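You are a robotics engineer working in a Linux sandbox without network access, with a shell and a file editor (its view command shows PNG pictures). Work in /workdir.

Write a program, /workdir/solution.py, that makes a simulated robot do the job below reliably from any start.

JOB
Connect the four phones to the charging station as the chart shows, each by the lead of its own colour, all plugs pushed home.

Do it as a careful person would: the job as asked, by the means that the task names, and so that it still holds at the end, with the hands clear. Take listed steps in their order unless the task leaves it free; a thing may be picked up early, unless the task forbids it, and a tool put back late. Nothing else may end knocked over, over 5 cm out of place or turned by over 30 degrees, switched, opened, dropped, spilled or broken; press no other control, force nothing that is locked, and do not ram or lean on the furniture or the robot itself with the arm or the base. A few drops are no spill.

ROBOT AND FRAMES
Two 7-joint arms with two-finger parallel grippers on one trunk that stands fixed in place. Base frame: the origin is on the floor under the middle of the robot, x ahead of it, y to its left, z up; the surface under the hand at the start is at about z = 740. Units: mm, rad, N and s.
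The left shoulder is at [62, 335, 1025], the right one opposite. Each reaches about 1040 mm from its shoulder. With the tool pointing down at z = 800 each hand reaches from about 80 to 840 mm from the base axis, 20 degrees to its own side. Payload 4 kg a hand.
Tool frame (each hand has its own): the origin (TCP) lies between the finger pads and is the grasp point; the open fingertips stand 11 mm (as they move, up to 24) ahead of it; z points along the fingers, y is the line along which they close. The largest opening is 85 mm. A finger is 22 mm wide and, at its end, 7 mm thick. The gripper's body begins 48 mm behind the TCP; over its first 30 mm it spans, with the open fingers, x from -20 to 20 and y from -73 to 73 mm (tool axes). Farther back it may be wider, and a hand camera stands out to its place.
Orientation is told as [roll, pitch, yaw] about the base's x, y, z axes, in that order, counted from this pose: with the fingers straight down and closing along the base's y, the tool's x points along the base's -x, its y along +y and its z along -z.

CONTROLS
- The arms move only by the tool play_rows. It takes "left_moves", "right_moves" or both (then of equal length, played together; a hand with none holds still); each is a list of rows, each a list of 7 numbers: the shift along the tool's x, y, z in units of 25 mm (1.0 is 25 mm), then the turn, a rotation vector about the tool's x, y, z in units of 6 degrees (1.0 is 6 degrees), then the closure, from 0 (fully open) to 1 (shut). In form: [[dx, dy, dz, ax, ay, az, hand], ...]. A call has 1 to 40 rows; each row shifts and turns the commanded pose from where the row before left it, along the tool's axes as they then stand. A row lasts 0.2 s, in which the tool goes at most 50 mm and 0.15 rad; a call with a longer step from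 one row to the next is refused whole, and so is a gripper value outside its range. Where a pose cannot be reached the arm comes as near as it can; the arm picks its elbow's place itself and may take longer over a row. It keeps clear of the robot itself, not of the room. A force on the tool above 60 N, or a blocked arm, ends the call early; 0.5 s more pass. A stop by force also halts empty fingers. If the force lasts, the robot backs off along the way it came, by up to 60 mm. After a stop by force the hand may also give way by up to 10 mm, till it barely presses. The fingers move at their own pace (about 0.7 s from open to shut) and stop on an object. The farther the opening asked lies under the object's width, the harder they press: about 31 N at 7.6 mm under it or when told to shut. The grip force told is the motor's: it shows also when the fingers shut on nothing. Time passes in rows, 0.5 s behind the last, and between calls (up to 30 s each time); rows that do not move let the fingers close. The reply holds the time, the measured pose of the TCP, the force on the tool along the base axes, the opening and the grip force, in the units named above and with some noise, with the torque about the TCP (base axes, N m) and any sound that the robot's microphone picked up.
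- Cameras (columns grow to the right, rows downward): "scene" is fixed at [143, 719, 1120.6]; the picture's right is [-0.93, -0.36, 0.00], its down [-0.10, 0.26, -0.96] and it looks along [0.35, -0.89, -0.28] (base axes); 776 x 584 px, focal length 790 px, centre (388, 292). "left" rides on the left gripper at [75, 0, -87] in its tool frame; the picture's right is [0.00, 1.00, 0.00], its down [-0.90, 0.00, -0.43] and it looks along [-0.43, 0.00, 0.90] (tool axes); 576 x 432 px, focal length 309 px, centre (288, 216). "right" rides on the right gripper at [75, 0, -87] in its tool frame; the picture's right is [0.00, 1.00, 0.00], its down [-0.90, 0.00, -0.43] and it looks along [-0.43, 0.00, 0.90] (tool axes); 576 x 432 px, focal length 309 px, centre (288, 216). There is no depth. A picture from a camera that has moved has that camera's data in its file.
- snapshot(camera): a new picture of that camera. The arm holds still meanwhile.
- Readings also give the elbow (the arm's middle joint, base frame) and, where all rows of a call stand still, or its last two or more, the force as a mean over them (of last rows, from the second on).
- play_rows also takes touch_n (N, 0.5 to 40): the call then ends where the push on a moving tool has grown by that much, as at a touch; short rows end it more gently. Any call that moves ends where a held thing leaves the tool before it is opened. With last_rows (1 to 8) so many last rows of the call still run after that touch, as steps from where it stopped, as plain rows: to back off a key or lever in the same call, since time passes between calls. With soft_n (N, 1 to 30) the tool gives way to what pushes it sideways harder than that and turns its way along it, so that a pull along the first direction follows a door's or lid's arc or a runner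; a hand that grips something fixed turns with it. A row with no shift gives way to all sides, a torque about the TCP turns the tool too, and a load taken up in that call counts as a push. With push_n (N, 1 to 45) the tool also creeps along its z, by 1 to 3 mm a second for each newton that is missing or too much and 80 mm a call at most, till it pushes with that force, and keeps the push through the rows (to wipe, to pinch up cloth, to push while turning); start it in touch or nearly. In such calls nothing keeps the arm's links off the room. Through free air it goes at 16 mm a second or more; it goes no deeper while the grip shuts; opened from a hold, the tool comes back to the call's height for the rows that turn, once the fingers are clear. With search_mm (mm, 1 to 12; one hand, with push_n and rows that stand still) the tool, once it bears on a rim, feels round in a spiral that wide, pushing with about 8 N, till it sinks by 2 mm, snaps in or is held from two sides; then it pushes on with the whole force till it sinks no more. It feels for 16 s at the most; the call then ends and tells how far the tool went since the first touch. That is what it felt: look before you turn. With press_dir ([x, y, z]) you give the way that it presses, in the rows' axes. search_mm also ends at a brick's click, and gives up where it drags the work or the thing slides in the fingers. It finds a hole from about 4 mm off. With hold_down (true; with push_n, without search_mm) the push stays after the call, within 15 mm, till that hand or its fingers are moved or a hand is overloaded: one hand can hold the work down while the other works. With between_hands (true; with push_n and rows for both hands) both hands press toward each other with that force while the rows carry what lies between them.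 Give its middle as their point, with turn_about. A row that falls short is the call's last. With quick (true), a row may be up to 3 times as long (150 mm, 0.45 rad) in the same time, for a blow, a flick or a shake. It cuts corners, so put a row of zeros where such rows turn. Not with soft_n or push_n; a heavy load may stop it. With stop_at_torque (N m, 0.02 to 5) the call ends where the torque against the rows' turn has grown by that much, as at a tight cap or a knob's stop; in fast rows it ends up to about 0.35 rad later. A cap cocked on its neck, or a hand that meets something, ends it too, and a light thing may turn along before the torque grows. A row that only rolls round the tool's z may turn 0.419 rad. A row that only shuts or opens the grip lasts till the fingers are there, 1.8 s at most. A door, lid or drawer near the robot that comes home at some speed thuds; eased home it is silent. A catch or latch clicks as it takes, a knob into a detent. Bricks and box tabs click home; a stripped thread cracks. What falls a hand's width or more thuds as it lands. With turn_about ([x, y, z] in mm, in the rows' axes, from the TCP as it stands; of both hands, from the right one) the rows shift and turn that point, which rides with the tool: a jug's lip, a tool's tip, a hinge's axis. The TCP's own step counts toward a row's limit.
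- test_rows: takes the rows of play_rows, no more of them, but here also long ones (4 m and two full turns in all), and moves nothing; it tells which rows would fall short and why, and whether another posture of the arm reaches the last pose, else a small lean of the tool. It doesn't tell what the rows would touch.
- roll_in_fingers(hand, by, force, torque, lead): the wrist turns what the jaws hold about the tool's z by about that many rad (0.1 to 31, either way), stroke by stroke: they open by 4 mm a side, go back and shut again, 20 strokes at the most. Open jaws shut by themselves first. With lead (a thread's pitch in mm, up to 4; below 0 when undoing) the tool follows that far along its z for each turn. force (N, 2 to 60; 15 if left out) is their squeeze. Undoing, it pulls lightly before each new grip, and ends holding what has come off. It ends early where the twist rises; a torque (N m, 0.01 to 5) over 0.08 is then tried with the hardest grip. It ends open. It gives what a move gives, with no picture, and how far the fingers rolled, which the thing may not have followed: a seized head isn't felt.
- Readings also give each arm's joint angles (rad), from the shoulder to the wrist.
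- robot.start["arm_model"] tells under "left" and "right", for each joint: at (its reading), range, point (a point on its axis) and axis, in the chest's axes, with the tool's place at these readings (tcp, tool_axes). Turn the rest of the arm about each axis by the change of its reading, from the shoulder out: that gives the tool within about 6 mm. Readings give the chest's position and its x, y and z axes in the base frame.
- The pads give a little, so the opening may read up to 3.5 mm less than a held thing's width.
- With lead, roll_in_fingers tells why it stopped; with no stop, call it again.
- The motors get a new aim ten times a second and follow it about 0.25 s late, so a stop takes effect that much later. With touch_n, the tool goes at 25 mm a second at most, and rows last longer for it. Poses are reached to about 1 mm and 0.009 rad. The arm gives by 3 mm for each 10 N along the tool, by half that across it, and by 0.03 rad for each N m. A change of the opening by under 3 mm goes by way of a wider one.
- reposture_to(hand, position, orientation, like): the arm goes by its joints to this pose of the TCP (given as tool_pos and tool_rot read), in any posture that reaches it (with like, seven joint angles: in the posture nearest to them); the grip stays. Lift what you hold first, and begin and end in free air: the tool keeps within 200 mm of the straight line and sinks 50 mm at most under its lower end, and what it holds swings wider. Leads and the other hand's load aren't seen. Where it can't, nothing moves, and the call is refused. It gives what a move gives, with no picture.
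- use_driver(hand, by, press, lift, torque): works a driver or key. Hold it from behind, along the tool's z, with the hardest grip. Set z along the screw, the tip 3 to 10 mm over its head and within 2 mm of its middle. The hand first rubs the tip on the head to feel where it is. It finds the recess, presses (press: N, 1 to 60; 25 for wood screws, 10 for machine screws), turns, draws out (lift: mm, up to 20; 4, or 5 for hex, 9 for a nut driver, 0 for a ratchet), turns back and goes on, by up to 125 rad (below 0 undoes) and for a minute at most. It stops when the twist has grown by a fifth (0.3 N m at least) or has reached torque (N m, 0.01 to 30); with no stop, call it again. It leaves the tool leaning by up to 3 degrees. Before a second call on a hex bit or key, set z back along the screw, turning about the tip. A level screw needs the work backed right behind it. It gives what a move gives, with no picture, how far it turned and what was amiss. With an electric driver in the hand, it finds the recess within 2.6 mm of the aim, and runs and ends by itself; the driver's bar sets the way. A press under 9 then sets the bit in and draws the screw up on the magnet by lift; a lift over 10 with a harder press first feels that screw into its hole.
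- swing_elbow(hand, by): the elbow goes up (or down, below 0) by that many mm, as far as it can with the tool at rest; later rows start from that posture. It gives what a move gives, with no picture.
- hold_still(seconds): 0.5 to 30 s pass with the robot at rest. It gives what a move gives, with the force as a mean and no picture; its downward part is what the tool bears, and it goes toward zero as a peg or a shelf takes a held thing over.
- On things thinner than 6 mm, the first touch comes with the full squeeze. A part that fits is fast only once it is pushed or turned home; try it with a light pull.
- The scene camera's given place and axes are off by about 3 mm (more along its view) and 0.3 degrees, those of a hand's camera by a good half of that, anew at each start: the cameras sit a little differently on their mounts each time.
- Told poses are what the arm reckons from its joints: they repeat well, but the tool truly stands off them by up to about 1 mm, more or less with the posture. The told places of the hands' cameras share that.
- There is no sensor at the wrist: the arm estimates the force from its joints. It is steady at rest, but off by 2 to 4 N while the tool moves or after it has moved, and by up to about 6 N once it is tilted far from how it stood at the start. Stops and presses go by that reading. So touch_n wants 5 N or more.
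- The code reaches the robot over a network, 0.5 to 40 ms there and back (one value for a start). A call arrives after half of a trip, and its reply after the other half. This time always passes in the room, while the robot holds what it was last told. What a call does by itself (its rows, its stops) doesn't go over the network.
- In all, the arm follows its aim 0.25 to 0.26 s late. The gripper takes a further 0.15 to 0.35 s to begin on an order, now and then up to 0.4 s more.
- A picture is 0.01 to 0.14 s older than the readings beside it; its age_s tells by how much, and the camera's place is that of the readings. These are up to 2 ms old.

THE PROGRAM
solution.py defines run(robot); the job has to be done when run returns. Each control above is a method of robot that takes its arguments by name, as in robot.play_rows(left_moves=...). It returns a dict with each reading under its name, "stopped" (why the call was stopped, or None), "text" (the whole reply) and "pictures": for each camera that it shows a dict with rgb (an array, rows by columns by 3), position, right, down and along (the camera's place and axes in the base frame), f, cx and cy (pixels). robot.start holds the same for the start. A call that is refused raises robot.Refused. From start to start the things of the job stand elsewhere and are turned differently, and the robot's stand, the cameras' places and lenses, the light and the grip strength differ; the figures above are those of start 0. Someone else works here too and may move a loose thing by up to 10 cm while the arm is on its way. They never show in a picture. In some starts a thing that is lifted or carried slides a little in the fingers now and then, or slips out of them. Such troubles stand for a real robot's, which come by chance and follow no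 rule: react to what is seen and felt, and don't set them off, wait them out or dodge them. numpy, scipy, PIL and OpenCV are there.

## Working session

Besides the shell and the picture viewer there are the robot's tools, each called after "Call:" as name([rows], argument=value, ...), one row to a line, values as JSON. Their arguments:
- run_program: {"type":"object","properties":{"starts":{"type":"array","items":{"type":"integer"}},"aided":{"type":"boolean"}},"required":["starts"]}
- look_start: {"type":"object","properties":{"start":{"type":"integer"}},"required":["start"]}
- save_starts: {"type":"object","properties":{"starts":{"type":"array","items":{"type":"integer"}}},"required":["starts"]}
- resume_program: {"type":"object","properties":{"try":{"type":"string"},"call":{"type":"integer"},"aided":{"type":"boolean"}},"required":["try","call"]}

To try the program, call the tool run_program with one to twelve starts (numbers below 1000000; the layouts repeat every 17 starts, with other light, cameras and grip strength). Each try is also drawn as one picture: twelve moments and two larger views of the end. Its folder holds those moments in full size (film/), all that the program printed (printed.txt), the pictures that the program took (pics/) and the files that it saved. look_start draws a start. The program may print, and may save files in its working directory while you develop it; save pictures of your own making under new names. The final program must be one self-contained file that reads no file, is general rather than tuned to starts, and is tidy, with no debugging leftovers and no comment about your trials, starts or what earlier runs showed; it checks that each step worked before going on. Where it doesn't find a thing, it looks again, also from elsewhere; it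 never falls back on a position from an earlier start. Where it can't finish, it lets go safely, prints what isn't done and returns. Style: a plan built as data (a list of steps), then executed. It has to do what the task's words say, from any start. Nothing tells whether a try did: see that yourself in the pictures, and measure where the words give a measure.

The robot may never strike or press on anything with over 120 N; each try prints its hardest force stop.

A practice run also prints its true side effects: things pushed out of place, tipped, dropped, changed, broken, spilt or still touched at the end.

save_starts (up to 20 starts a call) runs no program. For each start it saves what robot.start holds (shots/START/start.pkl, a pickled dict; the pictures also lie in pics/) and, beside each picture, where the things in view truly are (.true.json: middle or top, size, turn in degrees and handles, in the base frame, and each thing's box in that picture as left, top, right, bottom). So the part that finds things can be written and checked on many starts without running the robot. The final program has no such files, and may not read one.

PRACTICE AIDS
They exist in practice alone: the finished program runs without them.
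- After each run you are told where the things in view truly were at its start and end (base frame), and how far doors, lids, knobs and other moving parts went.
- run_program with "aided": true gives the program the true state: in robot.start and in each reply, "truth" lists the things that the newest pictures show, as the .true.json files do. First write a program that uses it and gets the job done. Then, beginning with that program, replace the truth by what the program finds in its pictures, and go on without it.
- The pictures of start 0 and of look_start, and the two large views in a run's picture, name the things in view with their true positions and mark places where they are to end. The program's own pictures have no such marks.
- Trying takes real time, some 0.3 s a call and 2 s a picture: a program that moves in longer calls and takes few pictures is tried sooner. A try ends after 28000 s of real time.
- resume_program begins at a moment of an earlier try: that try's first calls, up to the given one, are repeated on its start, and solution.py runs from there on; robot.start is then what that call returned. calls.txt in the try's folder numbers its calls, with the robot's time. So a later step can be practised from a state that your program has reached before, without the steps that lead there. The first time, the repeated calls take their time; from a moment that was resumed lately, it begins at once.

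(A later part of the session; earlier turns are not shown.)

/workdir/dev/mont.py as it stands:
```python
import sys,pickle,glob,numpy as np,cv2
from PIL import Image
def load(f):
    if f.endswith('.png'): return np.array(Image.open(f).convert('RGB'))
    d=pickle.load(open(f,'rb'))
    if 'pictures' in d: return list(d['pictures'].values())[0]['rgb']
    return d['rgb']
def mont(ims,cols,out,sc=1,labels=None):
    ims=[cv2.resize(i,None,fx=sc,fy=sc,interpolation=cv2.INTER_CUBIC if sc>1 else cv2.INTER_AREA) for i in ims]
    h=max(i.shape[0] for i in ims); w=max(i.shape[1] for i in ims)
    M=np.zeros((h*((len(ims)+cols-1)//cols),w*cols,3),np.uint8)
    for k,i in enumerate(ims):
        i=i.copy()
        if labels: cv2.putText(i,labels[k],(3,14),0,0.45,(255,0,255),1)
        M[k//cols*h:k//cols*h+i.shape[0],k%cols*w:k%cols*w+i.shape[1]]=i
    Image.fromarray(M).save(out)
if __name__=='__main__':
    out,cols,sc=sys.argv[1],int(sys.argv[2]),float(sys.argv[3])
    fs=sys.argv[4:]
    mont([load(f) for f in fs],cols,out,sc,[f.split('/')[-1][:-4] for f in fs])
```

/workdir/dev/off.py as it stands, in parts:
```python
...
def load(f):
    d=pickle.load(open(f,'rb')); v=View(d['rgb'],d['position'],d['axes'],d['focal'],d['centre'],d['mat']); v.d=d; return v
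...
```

```bash
cd /workdir && cat src/p8*.py dev/hook.py dev/ed.py; ls runs 2>/dev/null | tail -10; ls
```

```text
# ---------------------------------------------------------------- the job

MOST_STEPS = 40
MOST_PRESSES = 2                # on a plug that is in its socket but doesn't look home
CARRYING = 285.0                # the height of a lead's middle while its plugs hang clear
HOISTING = [(0.1, 60), (0.3, 120), (0.6, 170), (0.75, 215), (0.75, CARRYING)]   # way to its plugs, height
LAYING = [(10, 230), (0, 175), (-40, 140), (-100, 80), (-135, 6)]               # ahead of its plugs, height
MAP_VIEWS = [(-65, 0, 285, 0.27), (-160, 0, 285, 0.45), (-160, 190, 285, 0.45), (-80, 230, 285, 0.05)]
MORE_VIEWS = [(-230, 0, 285, 0.45), (-110, 100, 285, 0.45), (-150, 330, 285, 0.45)]   # camera's place, pitch


class Job:
    """What the robot knows of the job, and the steps that it can take."""

    def __init__(self, robot):
        self.robot = robot
        self.arms = [Arm(robot, side) for side in SIDE]
        self.numerals, self.sockets, self.layout = None, {}, None
        self.plugged, self.checked = set(), set()
        self.handicaps, self.presses = Counter(), Counter()

    def park(self, but=None):
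        for arm in self.arms:
            if arm is not but:
                arm.park()

    def sole_arm(self, spot):
        """The arm that is nearest to a spot, with the other one out of its way."""
        arm = min(self.arms, key=lambda arm: arm.strain(spot))
        self.park(but=arm)
        return arm

    def home(self, colour, kind):
        return seated(colour, kind, self.sockets[colour, kind])

    # ------------------------------------------------------------ looking

    def find_phones(self):
        """Look down on the table till all phones are seen; their row gives a first frame."""
        spots = {}
        for place in ([400, 0, 510], [480, 110, 480], [450, -90, 480], [300, 40, 480]):
            view = self.arms[0].look_from(place)
            found = {colour: find_phone(view, colour) for colour in COLOURS if colour not in spots}
            spots.update({colour: spot for colour, spot in found.items() if spot is not None})
            if len(spots) == len(COLOURS):
                break
        else:
            raise Trouble("not all of the phones can be seen")
        row = sorted(spots.values(), key=lambda spot: spot[1])
        middle, across = np.mean(row, axis=0), bearing(row[-1] - row[0])
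        for arm in self.arms:
            arm.set_frame(np.r_[middle, 0], across - np.pi / 2)
        for colour, spot in spots.items():
            offset = (spot - middle) @ heading(across)
            self.sockets[colour, "slim"] = np.array([PHONE_SET_BACK, offset, SHAPES["slim"].socket_z])

    def line_up_arms(self):
        """Each arm measures its camera's mount, then finds the station and the sockets on its side."""
        for arm in self.arms:
            arm.measure_mount([(-240, 100), (-200, 170), (-270, 20), (-170, 60)])
            for *place, pitch in ((-135, 0, 125, -0.6), (-105, 10, 160, -0.35), (-160, -15, 125, -0.7)):
                if station := find_station(arm.look_from(place, pitch=pitch)):
                    break
            else:
                raise Trouble("the station's ports can't be seen")
            arm.set_frame(*station)
            self.numerals = port_numerals(arm.look())
            mine = [socket for socket in self.sockets.values() if socket[1] * arm.sign > 0]
            view = arm.look_from([-105, np.mean(mine, axis=0)[1], 160], pitch=-0.35)
            for socket in mine:
                if (seen := find_socket(view, "slim", socket)) is not None:
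                    dbg("socket", socket, seen)
                    socket[1] = seen[1]
            arm.park()

    def read_chart(self):
        arm, chart = self.sole_arm([0, 0]), {}
        for *place, pitch in ((-130, 0, 290, -0.9), (-70, 50, 250, -0.9),
                              (-70, -50, 250, -0.9), (-160, 0, 220, -1.1)):
            chart.update(read_chart(arm.look_from(place, pitch=pitch), self.numerals))
            if len(set(chart.values())) == len(COLOURS):
                break
        else:
            raise Trouble("the chart can't be read")
        print("chart:", ", ".join(f"{colour} to port {chart[colour] + 1}" for colour in COLOURS))
        for colour, port in chart.items():
            self.sockets[colour, "wide"] = np.array([0, port_offsets()[port], SHAPES["wide"].socket_z])

    def survey(self, places):
        """Views from these places, each hand looking on its own side and the nearer one in the middle."""
        central, views = min(self.arms, key=lambda arm: arm.strain([0, 0])), []
        for arm in sorted(self.arms, key=lambda arm: arm.aim[2]):
            views += [arm.look_from([x, arm.sign * y, z], pitch=pitch)
                      for x, y, z, pitch in places if y or arm is central]
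            arm.park()
        return views

    def map_leads(self, views, clouds):
        """Work out where each plug is and how the cables lie, with more views where that is in doubt."""
        def leads_in(clouds):
            found = [find_lead(views, cloud, colour, [self.home(*key) for key in self.plugged if key[0] == colour])
                     for colour, cloud in clouds.items()]
            return {lead.colour: lead for lead in found if lead}

        self.plugged = {key for key in self.plugged if is_seen(views, self.home(*key))}
        leads = leads_in(clouds)
        if len(leads) < len(COLOURS) or any(plug.hidden for lead in leads.values() for plug in lead.loose):
            views += self.survey(MORE_VIEWS)
            clouds = colour_clouds(views)
            leads = leads_in(clouds)
        for cover in find_covers(views, clouds, leads):
            if cover.certainty < 0.35:
                spot = leads[cover.lower].course[cover.index]
                views.append(self.sole_arm(spot).look_down(spot))
        self.park()
        self.layout = Layout(leads, find_covers(views, clouds, leads))
        dbg("   covers", [(c.upper[0], c.lower[0], int(c.index), round(float(c.certainty), 2)) for c in self.layout.covers])
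        dbg_map(self, clouds, *self.layout)

    def check_plugs(self):
        """Look straight down on every socket that has its plug; gives the steps that are still needed."""
        for key in sorted(self.plugged, key=lambda key: self.sockets[key][1]):
            socket = self.sockets[key]
            arm = self.sole_arm(socket)
            view = arm.look_from([2, socket[1], 200], arm.sign * np.pi / 2)
            if is_home(view, self.home(*key)):
                self.checked.add(key)
        return [Step("press_home", *key) for key in sorted(self.plugged - self.checked)
                if self.presses[key] < MOST_PRESSES]

    # ------------------------------------------------------------ taking hold

    def choose_hand(self, spot, yaws, goals, reach):
        """The arm and its yaw for a grip at a spot; one that also reaches the goals is preferred."""
        def effort(choice):
            arm, yaw = choice
            return arm.strain(spot, *goals, reach=reach) + abs(yaw - 0.9 * arm.sign) / 40

        choices = [(arm, wrap(yaw) + 2 * np.pi * turns)
                   for arm in self.arms for yaw in yaws for turns in (0, arm.sign)]
        for arm, yaw in sorted(choices, key=effort):
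            down = (arm.leaning_to if reach == LEANING_REACH else fingertips_at)(spot, 0, yaw - 0.08 * arm.sign)
            if -1.4 < yaw * arm.sign < 5.0 and arm.can_go(raised(down), down):
                return arm, yaw
        raise Awkward("neither hand can get at a lead")

    def take(self, plug, goal):
        arm, yaw = self.choose_hand(plug.spot(-GRIP_BACK), [plug.yaw], [goal], UPRIGHT_REACH)
        return Grip(arm, plug, yaw)

    def pinch(self, colour, pinch, *goals):
        """Pinch a cable; gives the arm that has it and that hand's yaw."""
        arm, yaw = self.choose_hand(pinch.spot, [pinch.yaw, pinch.yaw + np.pi], goals, LEANING_REACH)
        pinch_cable(arm, colour, pinch.spot, yaw)
        return arm, yaw

    def let_go(self):
        """Lay down on the mat what a hand may still hold, and open it."""
        for arm in self.arms:
            if arm.opening == 0:
                if arm.width > 1.0:
                    x, y, z, yaw = arm.aim[:4]
                    spot = [np.clip(x - 0.5 * z, -220, -90), y]
                    arm.go(arm.leaning_to(spot, z / 2, yaw), arm.leaning_to(spot, 4, yaw), step=8.0)
                arm.grip(arm.width + 10)

    def forgive(self, colour):
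        """What failed with a lead may work now that it lies anew."""
        for kind in (*SHAPES, None):
            self.handicaps[colour, kind] = 0

    # ------------------------------------------------------------ the steps of a plan

    def plug_in(self, colour, kind, _):
        plug = self.layout.leads[colour].plugs[kind]
        if np.linalg.norm(plug.centre - self.home(colour, kind).centre) > 12:
            grip = self.take(plug, self.home(colour, kind).tail)
            if not grip.insert(self.sockets[colour, kind]):
                grip.set_down(free_spot(self.layout, plug, self.sockets[colour, kind]))
                raise Trouble(f"{plug} did not go in")
            grip.release()
        else:
            self.press_home(colour, kind, None)
        self.plugged.add((colour, kind))
        self.forgive(colour)

    def press_home(self, colour, kind, _):
        """Push a plug the rest of its way in."""
        self.presses[colour, kind] += 1
        home = self.home(colour, kind)
        grip = self.take(replace(home, centre=home.centre - [3, 0, 0]), home.tail)
        grip.press(replace(home, centre=np.r_[home.centre[0], grip.held.centre[1:]]))
        grip.release()

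    def move_plug(self, colour, kind, spot):
        self.take(self.layout.leads[colour].plugs[kind], spot).set_down(spot)
        self.handicaps[colour, "by plugs"] += 1.0
        self.forgive(colour)

    def move_lead(self, colour, _, spot):
        """Lift a lead by its middle over the others, and lay it down with its plugs round a spot."""
        ends, pinch = self.layout.leads[colour].ends, middle_pinch(self.layout, colour)
        arm, yaw = self.pinch(colour, pinch, (pinch.spot + ends) / 2, spot)
        untwisted = np.pi / 2 * np.sign(np.cos(yaw - pinch.yaw))
        turned = arm.sign * (arm.sign * untwisted % (2 * np.pi))
        laying = [(spot + [ahead, 0], height, turned) for ahead, height in LAYING]
        carry_cable(arm, [(pinch.spot + way * (ends - pinch.spot), height, yaw) for way, height in HOISTING])
        carry_cable(arm, [(spot - [15, 0], CARRYING, turned), laying[0]], step=12.0)
        arm.wait(2.0)
        carry_cable(arm, laying[1:])
        arm.grip(14.0)
        self.handicaps[colour, spot[1]] += 0.5
        self.handicaps[colour, "by plugs"] = 0.0
        self.forgive(colour)

    def lift_end(self, colour, kind, spot):
        """Lift a plug that can't be taken as it lies by its cable, and lay it down at a spot."""
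        ends, pinch = self.layout.leads[colour].ends, end_pinch(self.layout, colour, kind)
        arm, yaw = self.pinch(colour, pinch, spot)
        turned = arm.sign * np.clip(arm.sign * (yaw - bearing(ends - pinch.spot)), -0.6, 4.8)
        length, over = pinch.length, 0.7 * ends + 0.3 * pinch.spot
        first, last = spot + [15, 0], spot + [15 - 0.85 * length, 0]
        carry_cable(arm, [(over, 0.8 * length, yaw), (over, length + 60, yaw), (first, length + 60, turned)])
        carry_cable(arm, [(first, length - 10, turned), ((spot + last) / 2, 0.6 * length, turned), (last, 4, turned)])
        arm.grip(14.0)
        self.forgive(colour)

    def push_back(self, colour, kind, spot):
        """Slide a phone whose socket is at a spot back into its holder, a finger to each side of that."""
        socket = self.sockets[colour, kind]
        arm = self.sole_arm(socket)
        home = fingertips_at(socket - [FINGER_HALF_WIDTH - 2, 0, 0], socket[2] - 3)
        if arm.travel(shifted(home, x=spot[0] - 10), opening=28.0):
            arm.go(home, shifted(home, x=-6), step=4.0, pressing=True)

    # ------------------------------------------------------------ planning and carrying out

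    def next_steps(self):
        """Look at the bench and give the steps that are left, in their order."""
        self.checked = set()
        views = self.survey(MAP_VIEWS)
        clouds = colour_clouds(views)
        for colour, cloud in clouds.items():
            socket = self.sockets[colour, "slim"]
            if slide := phone_slide(cloud, socket):
                dbg_map(self, clouds, {}, None)
                return [Step("push_back", colour, "slim", socket[:2] - [slide, 0])]
        self.map_leads(views, clouds)
        return Planner(self.sockets, self.arms, self.handicaps).plan(self.layout) or self.check_plugs()

    def connect_leads(self):
        """Take the first step of the plan, then look and plan afresh: cables seldom lie as foreseen."""
        for _ in range(MOST_STEPS):
            steps = self.next_steps()
            dbg_plan(steps)
            if not steps:
                return
            action, colour, kind, spot = steps[0]
            try:
                getattr(self, action)(colour, kind, spot)
            except (Trouble, self.robot.Refused) as trouble:
                print(f"{trouble}; looking again")
                dbg("TROUBLE", trouble)
                self.let_go()
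                self.handicaps[colour, kind] += BARRED if isinstance(trouble, Awkward) else 1.5
        raise Trouble("too many steps have failed")

    def report(self):
        missing = [str(Plug(colour, kind, None, 0.0)) for colour in COLOURS for kind in SHAPES
                   if (colour, kind) not in (self.checked or self.plugged)]
        print(f"not done: {', '.join(missing)} not home" if missing else "done: all plugs are home")


def run(robot):
    job = Job(robot)
    plan = [job.park, job.find_phones, job.line_up_arms, job.read_chart, job.connect_leads]
    try:
        for step in plan:
            step()
    except (Trouble, robot.Refused) as trouble:
        print(f"giving up: {trouble}")
    job.let_go()
    job.park()
    job.report()
    dbg_end(job)


# ======== development hook
import pickle as _pk, time as _time
np.set_printoptions(precision=2,suppress=True,linewidth=200)
_N=[0]; _LOG=open('log.txt','w'); _TR={}
def dbg(*a): print(*a,file=_LOG,flush=True)
_look0=Arm.look; _go0=Arm.go
def _look(self,in_tool_axes=False):
    import sys
    rb=self.robot
    class W:
        def snapshot(s,**k):
            s.L=rb.snapshot(**k); return s.L
    w=W(); self.robot=w
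    try: v=_look0(self,in_tool_axes)
    finally: self.robot=rb
    f=sys._getframe(1)
    while f.f_code.co_name in ('look_from','<listcomp>','<genexpr>'): f=f.f_back
    _N[0]+=1; name='v%03d_%s_%s'%(_N[0],self.side[0],f.f_code.co_name)
    tr={}
    for t in w.L.get('truth') or []:
        if 'plug' in t['name'] or 'phone' in t['name']:
            tr[t['name']]=(((np.array(t['centre'])-self.origin)@self.frame).round(1).tolist(),t['yaw']+90,t['tilt'],t['foot_top_z'][0]-740,t['foot_top_z'][1]-740)
    _TR.update(tr)
    _pk.dump(dict(rgb=v.rgb.astype(np.uint8),position=v.position,axes=v.axes,focal=v.focal,centre=v.centre+.5,mat=v.mat,pose=self.pose,width=self.width,origin=self.origin,frame=self.frame,truth=tr,side=self.side),open(name+'.pkl','wb'))
    dbg('  LOOK',name)
    return v
def _go(self,*poses,**k):
    ok=_go0(self,*poses,**k); r=self.reading
    dbg('    go %s t=%.1f'%(self.side[0],r['t']),poses[-1],'err',(self.pose-poses[-1])*[1,1,1,100,100,100],'F',r[self.side+'_force'],'w',self.width,r.get('heard',''),'q',np.round(r[self.side+'_joint angles'],1),'' if ok else 'NOT OK '+str(r['stopped'])+str([k for k in r if 'reach' in k]))
    return ok
Arm.look=_look; Arm.go=_go
PAL={'red':(255,40,40),'green':(0,220,0),'yellow':(255,255,0),'blue':(40,110,255)}
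def px(p): p=np.asarray(p)[...,:2]-MAP_CORNER; return np.rint(np.stack([MAP_SIZE[1]-1-p[...,1],MAP_SIZE[0]-1-p[...,0]],-1)).astype(np.int32)
_M=[0]
def dbg_map(job,clouds,leads,overlaps):
    im=np.zeros(MAP_SIZE+(3,),np.uint8)
    cv2.rectangle(im,tuple(px([0,250]).tolist()),tuple(px([119,-250]).tolist()),(60,60,60),-1); cv2.line(im,tuple(px([-281,350]).tolist()),tuple(px([-281,-399]).tolist()),(90,90,90))
    for c,P in clouds.items():
        q=px(P); im[q[:,1],q[:,0]]=np.array(PAL[c])*np.clip(0.6+P[:,2:]/60,0,1)
    for l in leads.values():
        cv2.polylines(im,[px(l.course)],False,(200,200,200),1)
        for p in l.plugs.values():
            if not p.plugged: cv2.arrowedLine(im,tuple(px(p.tail).tolist()),tuple(px(p.spot(25)).tolist()),(255,255,255) if p.kind=='wide' else (255,0,255),1,tipLength=.25)
    for a,b,s,_ in overlaps or []:
        cv2.circle(im,tuple(px(leads[b].course[s]).tolist()),8,PAL[a],1)
    _M[0]+=1; cv2.imwrite('map%02d.png'%_M[0],im[...,::-1])
    _pk.dump({c:(l.course,{k:(p.centre,p.yaw,p.plugged) for k,p in l.plugs.items()}) for c,l in leads.items()},open('map%02d.pkl'%_M[0],'wb'))
    dbg('MAP',_M[0],' | '.join('%s%s %s %.0f'%(p.kind[0],p.colour[0],p.centre.round().astype(int),np.degrees(p.yaw)) for l in leads.values() for p in l.plugs.values() if not p.plugged))
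    if _TR: dbg('TRUE',' | '.join('%s%s %s %.0f t%.0f'%(n[0],n[5],np.round(t[0]).astype(int),t[1],t[2]-90) for n,t in _TR.items() if 'plug' in n))
MOST_STEPS=26
def dbg_end(job):
    print('END',len(job.plugged),'maps',_M[0],)

def short(plan): return [dict(move_lead='LEAD',move_plug='hop',plug_in='in',lift_end='lift',push_back='push',press_home='press')[s.action]+'-'+(s.kind or ' ')[0].strip()+s.colour[0]+('' if s.spot is None else '@%d'%s.spot[1]) for s in plan]
def dbg_plan(plan): dbg('PLAN',short(plan))
def sub(f,*pairs):
    s=open(f).read()
    for a,b in pairs:
        assert a in s,(f,a[:60]); s=s.replace(a,b)
    open(f,'w').write(s)
def between(f,a,b,new):
    s=open(f).read(); i=s.index(a); j=s.index(b,i) if b else len(s); open(f,'w').write(s[:i]+new+s[j:])
019_start24
019_start27
020_start17
020_start22
020_start25
020_start28
020_start29
020_start31
020_start32
020_start33
__pycache__
build.sh
dev
old
pics
runs
shots
solution.py
src
start0
v
```

```bash
cd /workdir && grep -n -B3 -A3 "NOT OK" runs/020_start28/log.txt | cut -c1-330 | head -60; cat runs/020_start32/printed.txt; grep "home?" runs/020_start32/log.txt; ls runs/020_start32 | head -30; cat dev/ends.py
```

```text
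26-  LOOK v011_r_survey
27-    go r t=70.4 [-130.31    0.    174.04    0.      0.45    0.  ] err [-0.94  0.58  0.16  0.25 -0.8   0.3 ] F [0.2, 0.9, -0.6] w 85.3  q [-2.5 -0.6 -2.7  1.7 -0.3  1.4  3. ] 
28-  LOOK v012_r_survey
29:    go r t=72.0 [-130.31 -190.    174.04    0.      0.45    0.  ] err [-0.4  58.16 -0.04 -0.75 -0.2  -1.  ] F [-1.2, 1.8, -1.9] w 85.3  q [-2.9 -0.5 -3.1  1.8 -0.1  1.3  3.1] NOT OK None['right hand out of reach, approached as far as the arm can']
30-  LOOK v013_r_survey
31:    go r t=72.9 [  -9.44 -230.    194.36    0.      0.05    0.  ] err [-106.26   88.32  -17.76   -1.65   35.1    -1.9 ] F [-1.3, -0.4, -0.1] w 85.3  q [-2.9 -0.5 -3.   1.8 -0.1  1.3  3.1] NOT OK None['right hand out of reach, approached as far as the arm can']
32-  LOOK v014_r_survey
33:    go r t=73.7 [  -7.22 -355.72  320.     -0.01    0.      0.  ] err [-100.7   200.76 -132.8    -2.1    36.5    -3.3 ] F [-0.2, 0.8, -1.4] w 85.3  q [-3.  -0.4 -3.1  1.8 -0.   1.3  3.1] NOT OK None['right hand out of reach, approached as far as the arm can']
34-    go l t=81.7 [-130.31  190.    174.04    0.      0.45    0.  ] err [-0.06 -0.86  0.06  0.16  0.    0.7 ] F [0.9, 1.4, -0.7] w 85.3  q [-0.1  0.9 -1.1  1.6  0.4  1.4  2. ] 
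35-  LOOK v015_l_survey
36-    go l t=83.1 [ -9.44 230.   194.36   0.     0.05   0.  ] err [-0.09 -0.66  0.44 -0.14  0.1   0.  ] F [0.0, -0.1, -0.6] w 85.3  q [-0.2  0.8 -1.1  1.6  0.7  1.3  2.1] 
chart: red to port 2, green to port 4, yellow to port 1, blue to port 5
done: all plugs are home
END 8 maps 15
   home? the slim blue plug 2.6 -0.8
   home? the slim yellow plug 2.6 -0.6
   home? the wide blue plug 3.0 0.6
   home? the wide green plug 3.2 0.4
   home? the wide red plug 3.0 0.2
   home? the wide yellow plug 3.2 0.4
   home? the slim green plug 0.6 -0.8
   home? the slim red plug 1.2 -0.6
calls.txt
film
film.png
log.txt
map01.pkl
map01.png
map02.pkl
map02.png
map03.pkl
map03.png
map04.pkl
map04.png
map05.pkl
map05.png
map06.pkl
map06.png
map07.pkl
map07.png
map08.pkl
map08.png
map09.pkl
map09.png
map10.pkl
map10.png
map11.pkl
map11.png
map12.pkl
map12.png
map13.pkl
map13.png
import sys,glob; sys.path.insert(0,'/workdir/dev')
from mont import *
ds=sorted(glob.glob(f'/workdir/runs/{sys.argv[1]}*'))
mont([load(sorted(glob.glob(d+'/map*.png'))[-1])[75:400,160:750] for d in ds],4,'/workdir/v/b.png',0.62,[d.split('/')[-1] for d in ds])
```

```bash
cd /workdir && sed -n 15,36p runs/020_start28/log.txt | cut -c1-260; ls runs/020_start32/film
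```

```text
    go r t=49.0 [-23.98   0.    95.54   0.    -0.6    0.  ] err [-0.04  0.76  0.16  0.24  0.3   0.  ] F [1.3, -0.8, 0.7] w 85.3  q [ 0.2  0.7 -0.8  2.3  1.8  0.9  0.7] 
  LOOK v007_r_line_up_arms
  LOOK v008_r_line_up_arms
    go r t=60.4 [  -4.71 -166.45  103.99    0.     -0.35    0.  ] err [ 0.49  0.01  0.81 -0.05 -0.3   0.4 ] F [-0.8, 0.8, -1.4] w 85.3  q [-0.5  0.6 -0.9  2.2  1.3  0.5  1.7] 
  LOOK v009_r_line_up_arms
socket [   0.6 -128.1   30.9] [  -0.3 -129.    30.9]
socket [   0.6 -204.8   30.9] [  -0.9 -208.7   30.9]
    go r t=62.8 [  -7.22 -355.72  320.     -0.01    0.      0.  ] err [-0.6   0.41  0.4   0.   -0.5   0.5 ] F [-0.9, 1.5, -0.5] w 85.3  q [-1.1  0.7 -1.5  1.4  0.7  1.6  2.8] 
    go r t=66.1 [-15.23   0.   294.67   0.    -0.9    0.  ] err [-0.52 -0.12 -0.47 -0.45 -0.1  -0.2 ] F [2.9, -0.7, -0.3] w 85.3  q [-1.2 -0.3 -1.8  2.2  1.2  0.4  1.4] 
  LOOK v010_r_read_chart
    go r t=69.2 [-15.92   0.   181.15   0.     0.27   0.  ] err [0.28 0.88 0.45 0.45 0.3  0.7 ] F [-1.3, 1.3, 0.3] w 85.3  q [-2.5 -0.7 -2.7  1.4 -0.3  1.4  3. ] 
  LOOK v011_r_survey
    go r t=70.4 [-130.31    0.    174.04    0.      0.45    0.  ] err [-0.94  0.58  0.16  0.25 -0.8   0.3 ] F [0.2, 0.9, -0.6] w 85.3  q [-2.5 -0.6 -2.7  1.7 -0.3  1.4  3. ] 
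  LOOK v012_r_survey
    go r t=72.0 [-130.31 -190.    174.04    0.      0.45    0.  ] err [-0.4  58.16 -0.04 -0.75 -0.2  -1.  ] F [-1.2, 1.8, -1.9] w 85.3  q [-2.9 -0.5 -3.1  1.8 -0.1  1.3  3.1] NOT OK None['right hand out of reach, approached as far as the arm can']
  LOOK v013_r_survey
    go r t=72.9 [  -9.44 -230.    194.36    0.      0.05    0.  ] err [-106.26   88.32  -17.76   -1.65   35.1    -1.9 ] F [-1.3, -0.4, -0.1] w 85.3  q [-2.9 -0.5 -3.   1.8 -0.1  1.3  3.1] NOT OK None['right hand out of reach, approached as far as the arm can']
  LOOK v014_r_survey
    go r t=73.7 [  -7.22 -355.72  320.     -0.01    0.      0.  ] err [-100.7   200.76 -132.8    -2.1    36.5    -3.3 ] F [-0.2, 0.8, -1.4] w 85.3  q [-3.  -0.4 -3.1  1.8 -0.   1.3  3.1] NOT OK None['right hand out of reach, approached as far as the arm can']
    go l t=81.7 [-130.31  190.    174.04    0.      0.45    0.  ] err [-0.06 -0.86  0.06  0.16  0.    0.7 ] F [0.9, 1.4, -0.7] w 85.3  q [-0.1  0.9 -1.1  1.6  0.4  1.4  2. ] 
  LOOK v015_l_survey
    go l t=83.1 [ -9.44 230.   194.36   0.     0.05   0.  ] err [-0.09 -0.66  0.44 -0.14  0.1   0.  ] F [0.0, -0.1, -0.6] w 85.3  q [-0.2  0.8 -1.1  1.6  0.7  1.3  2.1] 
00_0s.png
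01_32s.png
02_73s.png
03_100s.png
04_130s.png
05_166s.png
06_234s.png
07_297s.png
08_371s.png
09_461s.png
10_608s.png
11_743s.png
```

View /workdir/runs/020_start32/film.png

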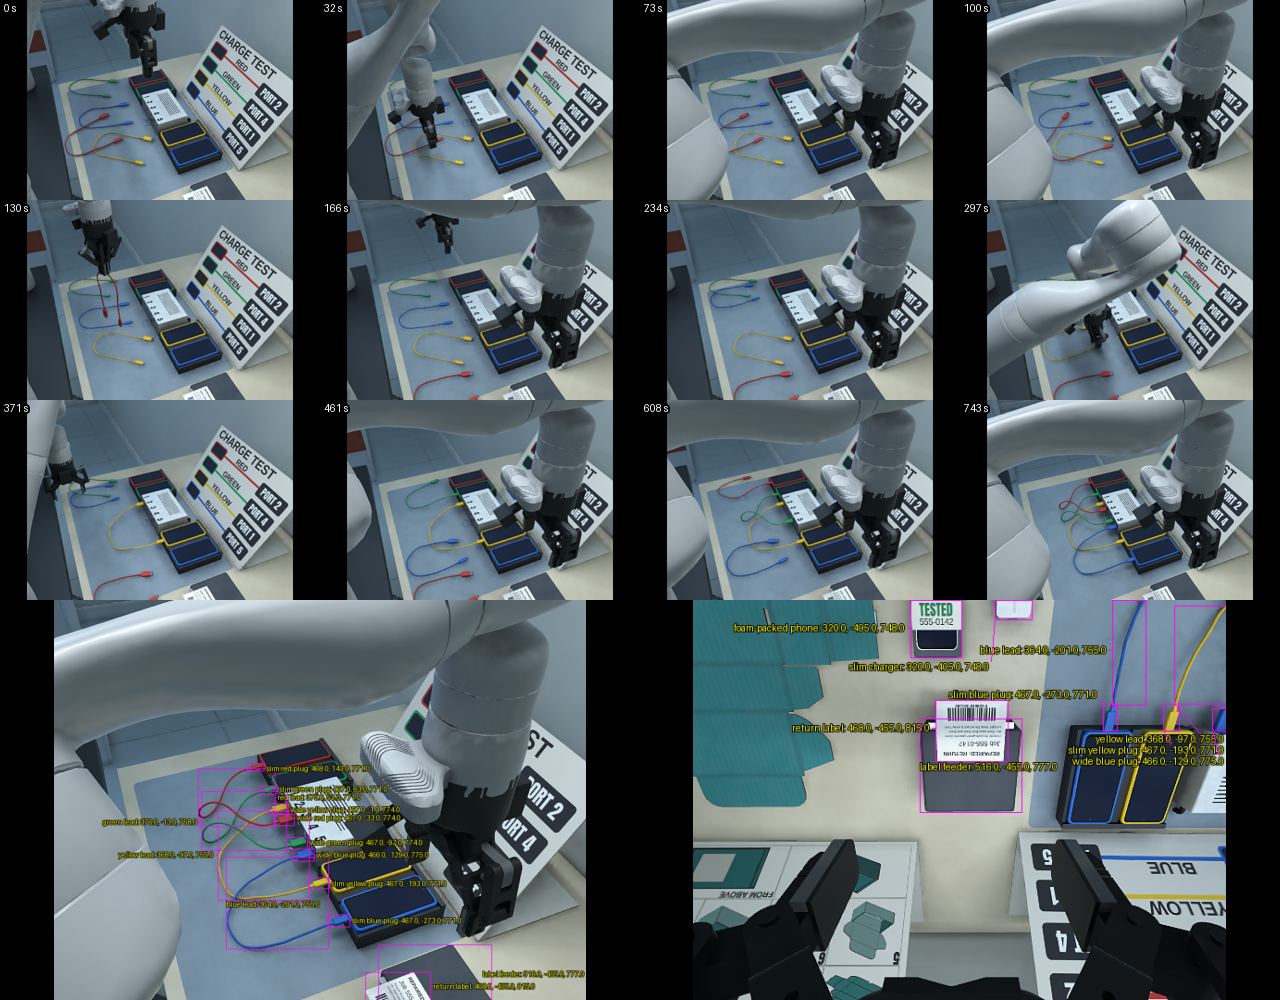

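```bash
cd /workdir && grep -h "press short" runs/020_start*/log.txt | awk '{printf "%.1f%s ", $3, substr($4,1,1)}'; echo; grep -n "PLAN" runs/020_start32/log.txt | tail -3; awk '/PLAN \[.in-wb.\]/{f=1} f{print}' runs/020_start32/log.txt | head -28 | cut -c1-230; grep -h "chart" runs/0{19,20}_start*/printed.txt | sort | uniq -c
```

```text
1.0T 1.2T -0.3T 1.1T -0.3T 0.5T 1.3T -0.1T -0.5T -0.5T -0.5T -0.4T -0.6T -1.6T -0.3T -0.3T -0.5T -0.6T 0.2T -0.7T -0.8T -0.8T -0.7T -1.1T -0.4T -1.1T -1.6T -1.2T -0.2T -0.5T -0.4T -0.4T -0.9T -0.7T -0.5T -0.5T -0.7T -0.9T -0.5T -0.9T -1.9T -1.2T -1.5T -1.9T -0.2T -1.3T -0.2T -1.4T -2.4T -2.8T -1.4T -0.6T -0.7T -0.7T -2.0T -2.4T -0.9T -0.6T 1.0T -1.1T 0.8T -0.7T 0.6T 1.2T 
433:PLAN ['in-sb', 'in-wb']
468:PLAN ['in-wb']
528:PLAN []
PLAN ['in-wb']
    go r t=690.1 [-18. -74. 100.   0.   0.   0.] err [ 0.11  0.02  1.1   0.12  0.2  -0.2 ] F [-0.9, 1.4, 1.2] w 85.1  q [-0.2  0.9 -1.2  1.8  0.9  1.1  1.9] 
  LOOK v123_r_look_down
    go r t=692.1 [-88.1  -73.06  64.     0.01   0.     0.  ] err [ 0.52  0.83 -0.5  -0.17 -0.2  -0.3 ] F [-1.6, -0.8, 0.3] w 25.5  q [-0.2  0.9 -1.1  2.   1.   0.9  1.6] 
  LOOK v124_r___init__
   fit [-84.9  -73.05   4.  ] [-84.95 -73.09   4.12   0.01   0.  ] 0.9165455303950294 19.180036251355443
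    go r t=693.9 [-88.15 -73.11  36.3    0.01   0.     0.  ] err [-0.24 -0.12  1.1  -0.11 -0.2  -0.3 ] F [-2.4, -0.4, 0.4] w 25.5  q [-0.1  0.9 -1.1  2.1  1.1  0.9  1.6] 
    go r t=695.0 [-88.15 -73.11  24.3    0.01   0.     0.  ] err [-0.74 -0.52  0.6   0.09 -0.2  -0.3 ] F [-0.1, -0.8, -0.2] w 25.5  q [-0.1  0.9 -1.   2.1  1.2  0.9  1.5] 
    go r t=696.1 [-88.15 -73.11  24.3    0.01   0.     0.  ] err [ 0.26 -0.62  0.8   0.09 -0.2  -0.3 ] F [0.4, -0.1, -0.5] w 16.0  q [-0.1  0.9 -1.   2.1  1.2  0.9  1.5] 
    go r t=698.8 [-39.2 -64.   54.9   0.    0.    0. ] err [-0.58 -0.57  0.4  -0.28  0.    0.  ] F [-1.0, -0.8, 0.1] w 16.0  q [-0.2  1.  -1.1  1.9  1.   1.   1.7] 
  LOOK v125_r_insert
   slide 0.3999999999999986 socket [0.9 0.3]
    go r t=700.1 [-27.7 -63.7  54.9   0.    0.    0. ] err [ 0.22  0.12  0.3  -0.28  0.2  -0.2 ] F [-0.6, 0.1, -0.8] w 16.0  q [-0.2  1.  -1.1  1.9  1.   1.   1.8] 
    go r t=702.8 [ -6.1 -63.7  54.9   0.    0.    0. ] err [-8.08  0.11  0.6   0.12  1.7  -0.4 ] F [-17.0, -1.4, 3.7] w 16.0 snap q [-0.2  1.  -1.1  1.8  1.   1.   1.8] 
   press short -2.420675028466073 True
    go r t=703.7 [-13.68 -63.7   54.9    0.     0.     0.  ] err [-0.8   0.11  0.4  -0.28  0.3  -0.1 ] F [-7.5, -1.2, 0.7] w 16.0  q [-0.2  1.  -1.1  1.8  1.   1.   1.8] 
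    go r t=705.4 [-13.68 -63.7   54.9    0.     0.     0.  ] err [-0.6   0.11  0.6  -0.28  0.3  -0.1 ] F [-1.1, -0.2, 0.0] w 24.1  q [-0.2  1.  -1.1  1.8  1.   1.   1.8] 
    go r t=706.8 [-16.68 -63.7   99.9    0.     0.     0.  ] err [ 0.7  -0.38  0.5  -0.28  0.2  -0.1 ] F [-1.2, -0.6, -0.9] w 24.1  q [-0.2  0.9 -1.1  1.8  0.9  1.1  1.9] 
    go r t=708.4 [-15.92   0.   181.15   0.     0.27   0.  ] err [ 0.59  0.12  0.45  0.32 -0.1   0.4 ] F [-2.1, -1.0, 0.7] w 85.1  q [-0.   1.  -1.2  1.3  0.7  1.5  2.1] 
  LOOK v126_r_survey
    go r t=709.6 [-130.31    0.    174.04    0.      0.45    0.  ] err [ 0.38  0.1   0.46  0.12 -0.7   0.  ] F [0.2, -2.0, -0.2] w 85.1  q [-0.1  1.  -1.3  1.6  0.5  1.5  1.9] 
  LOOK v127_r_survey
    go r t=711.2 [-130.31 -190.    174.04    0.      0.45    0.  ] err [ 0.03 -0.6   0.86  0.12 -0.3   0.5 ] F [-0.8, 0.3, 0.5] w 85.1  q [-0.6  0.9 -1.4  1.8  0.6  1.5  2.2] 
  LOOK v128_r_survey
    go r t=712.5 [  -9.44 -230.    194.36    0.      0.05    0.  ] err [ 0.73 -0.09  0.74  0.12  0.4   0.4 ] F [-1.8, -1.2, -0.5] w 85.1  q [-0.7  0.8 -1.4  1.7  0.8  1.4  2.3] 
  LOOK v129_r_survey
    go r t=714.1 [  -3.34 -404.79  320.     -0.      0.      0.  ] err [ 0.2 -0.5  1.   0.2 -0.4  0.5] F [-0.9, 0.3, 0.3] w 85.1  q [-1.1  0.8 -1.6  1.4  0.8  1.7  2.7] 
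    go l t=717.4 [-130.31  190.    174.04    0.      0.45    0.  ] err [-0.38  0.24 -0.44  0.25 -0.2   0.4 ] F [-0.2, -0.5, 0.6] w 84.8  q [-0.2  0.8 -1.1  1.7  0.4  1.4  2.1] 
     13 chart: red to port 2, green to port 4, yellow to port 1, blue to port 5
```

```bash
cd /workdir && for d in runs/018_* runs/019_* runs/020_*; do echo -n "$d "; grep -B1 -A1 "read_chart" $d/log.txt | grep " go " | sed 's/.*go \(.\).* q /\1 /' | tr '\n' ' '; echo; done; python3 - <<'E'
import json,glob
f=sorted(glob.glob('shots/0/pics/*scene*.true.json'))[0]
d=json.load(open(f))
for t in (d if isinstance(d,list) else d.get('things',d)):
    if 'plug' not in t['name']: print({k:v for k,v in t.items() if k in('name','centre','size','foot_top_z','top')})
E
```

```text
runs/018_start1 r [ 0.3  0.5 -0.9  1.9  1.5  1.2  1.1]  r [ 0.2  1.1 -1.1  1.   0.7  1.7  2.2]  
runs/018_start10 r [ 0.2  0.6 -0.9  1.7  1.6  1.1  1.3]  r [ 0.4  1.3 -1.   0.2  0.8  2.   2.5]  
runs/018_start13 l [ 0.2  0.5 -0.9  1.9  1.5  1.1  1.2]  l [ 0.2  1.1 -1.1  0.8  0.7  1.8  2.3]  
runs/018_start6 l [ 0.   0.4 -1.1  2.1  1.5  1.1  1.1]  l [-0.   1.  -1.2  1.1  0.7  1.6  2.2]  
runs/019_start19 r [ 0.3  0.6 -0.8  1.7  1.5  1.   1.3]  r [ 0.4  1.3 -0.9  0.1  0.7  2.   2.6]  
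runs/019_start21 l [ 0.2  0.5 -0.9  1.9  1.5  1.1  1.2]  l [ 0.2  1.1 -1.1  0.8  0.7  1.8  2.3]  
runs/019_start23 l [ 0.   0.4 -1.1  2.1  1.5  1.1  1.1]  l [-0.   1.  -1.2  1.1  0.7  1.6  2.2]  
runs/019_start24 l [ 0.2  0.5 -0.9  1.9  1.5  1.1  1.2]  l [ 0.2  1.1 -1.1  0.8  0.7  1.7  2.3]  
runs/019_start27 r [ 0.2  0.6 -0.9  1.7  1.6  1.1  1.3]  r [ 0.5  1.3 -1.   0.   0.8  2.1  2.6]  
runs/020_start17 r [ 0.1  0.5 -0.9  1.9  1.6  1.   1.2]  r [ 0.1  1.1 -1.   0.8  0.7  1.7  2.3]  
runs/020_start22 r [ 0.3  0.5 -0.9  1.9  1.5  1.1  1.1]  r [ 0.2  1.1 -1.1  1.   0.7  1.7  2.2]  
runs/020_start25 l [ 0.2  0.5 -1.   1.9  1.5  1.1  1.1]  l [ 0.1  1.1 -1.1  1.   0.7  1.7  2.1]  
runs/020_start28 r [-1.2 -0.3 -1.8  2.2  1.2  0.4  1.4]  r [-2.5 -0.7 -2.7  1.4 -0.3  1.4  3. ]  
runs/020_start29 r [-0.1  0.3 -1.1  2.1  1.6  1.   1.1]  r [-0.1  1.  -1.2  1.2  0.7  1.6  2.2]  
runs/020_start31 r [ 0.1  0.4 -1.1  2.   1.5  1.1  1.1]  r [ 0.   1.1 -1.2  1.1  0.7  1.6  2.2]  
runs/020_start32 r [ 0.2  0.4 -1.1  2.1  1.5  1.1  1. ]  r [-0.   1.  -1.2  1.3  0.7  1.5  2. ]  
runs/020_start33 r [ 0.3  0.5 -0.9  1.9  1.5  1.1  1.1]  r [ 0.2  1.1 -1.1  1.   0.7  1.7  2.2]  
{'name': 'red lead', 'centre': [375.0, -122.0, 742.0]}
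{'name': 'green lead', 'centre': [466.0, 214.0, 742.0]}
{'name': 'yellow lead', 'centre': [360.0, -202.0, 743.0]}
{'name': 'blue lead', 'centre': [409.0, 49.0, 742.0]}
{'name': 'return label', 'centre': [568.0, -455.0, 815.0], 'size': [80.0, 70.0, 0.0], 'foot_top_z': [815.0, 816.0]}
{'name': 'green cased phone', 'centre': [646.0, 63.0, 771.0], 'size': [66.0, 140.0, 13.0], 'foot_top_z': [764.0, 777.0]}
{'name': 'red cased phone', 'centre': [646.0, 143.0, 771.0], 'size': [66.0, 140.0, 13.0], 'foot_top_z': [764.0, 777.0]}
{'name': 'slim charger', 'centre': [420.0, -405.0, 748.0], 'size': [56.0, 40.0, 17.0], 'foot_top_z': [740.0, 757.0]}
```

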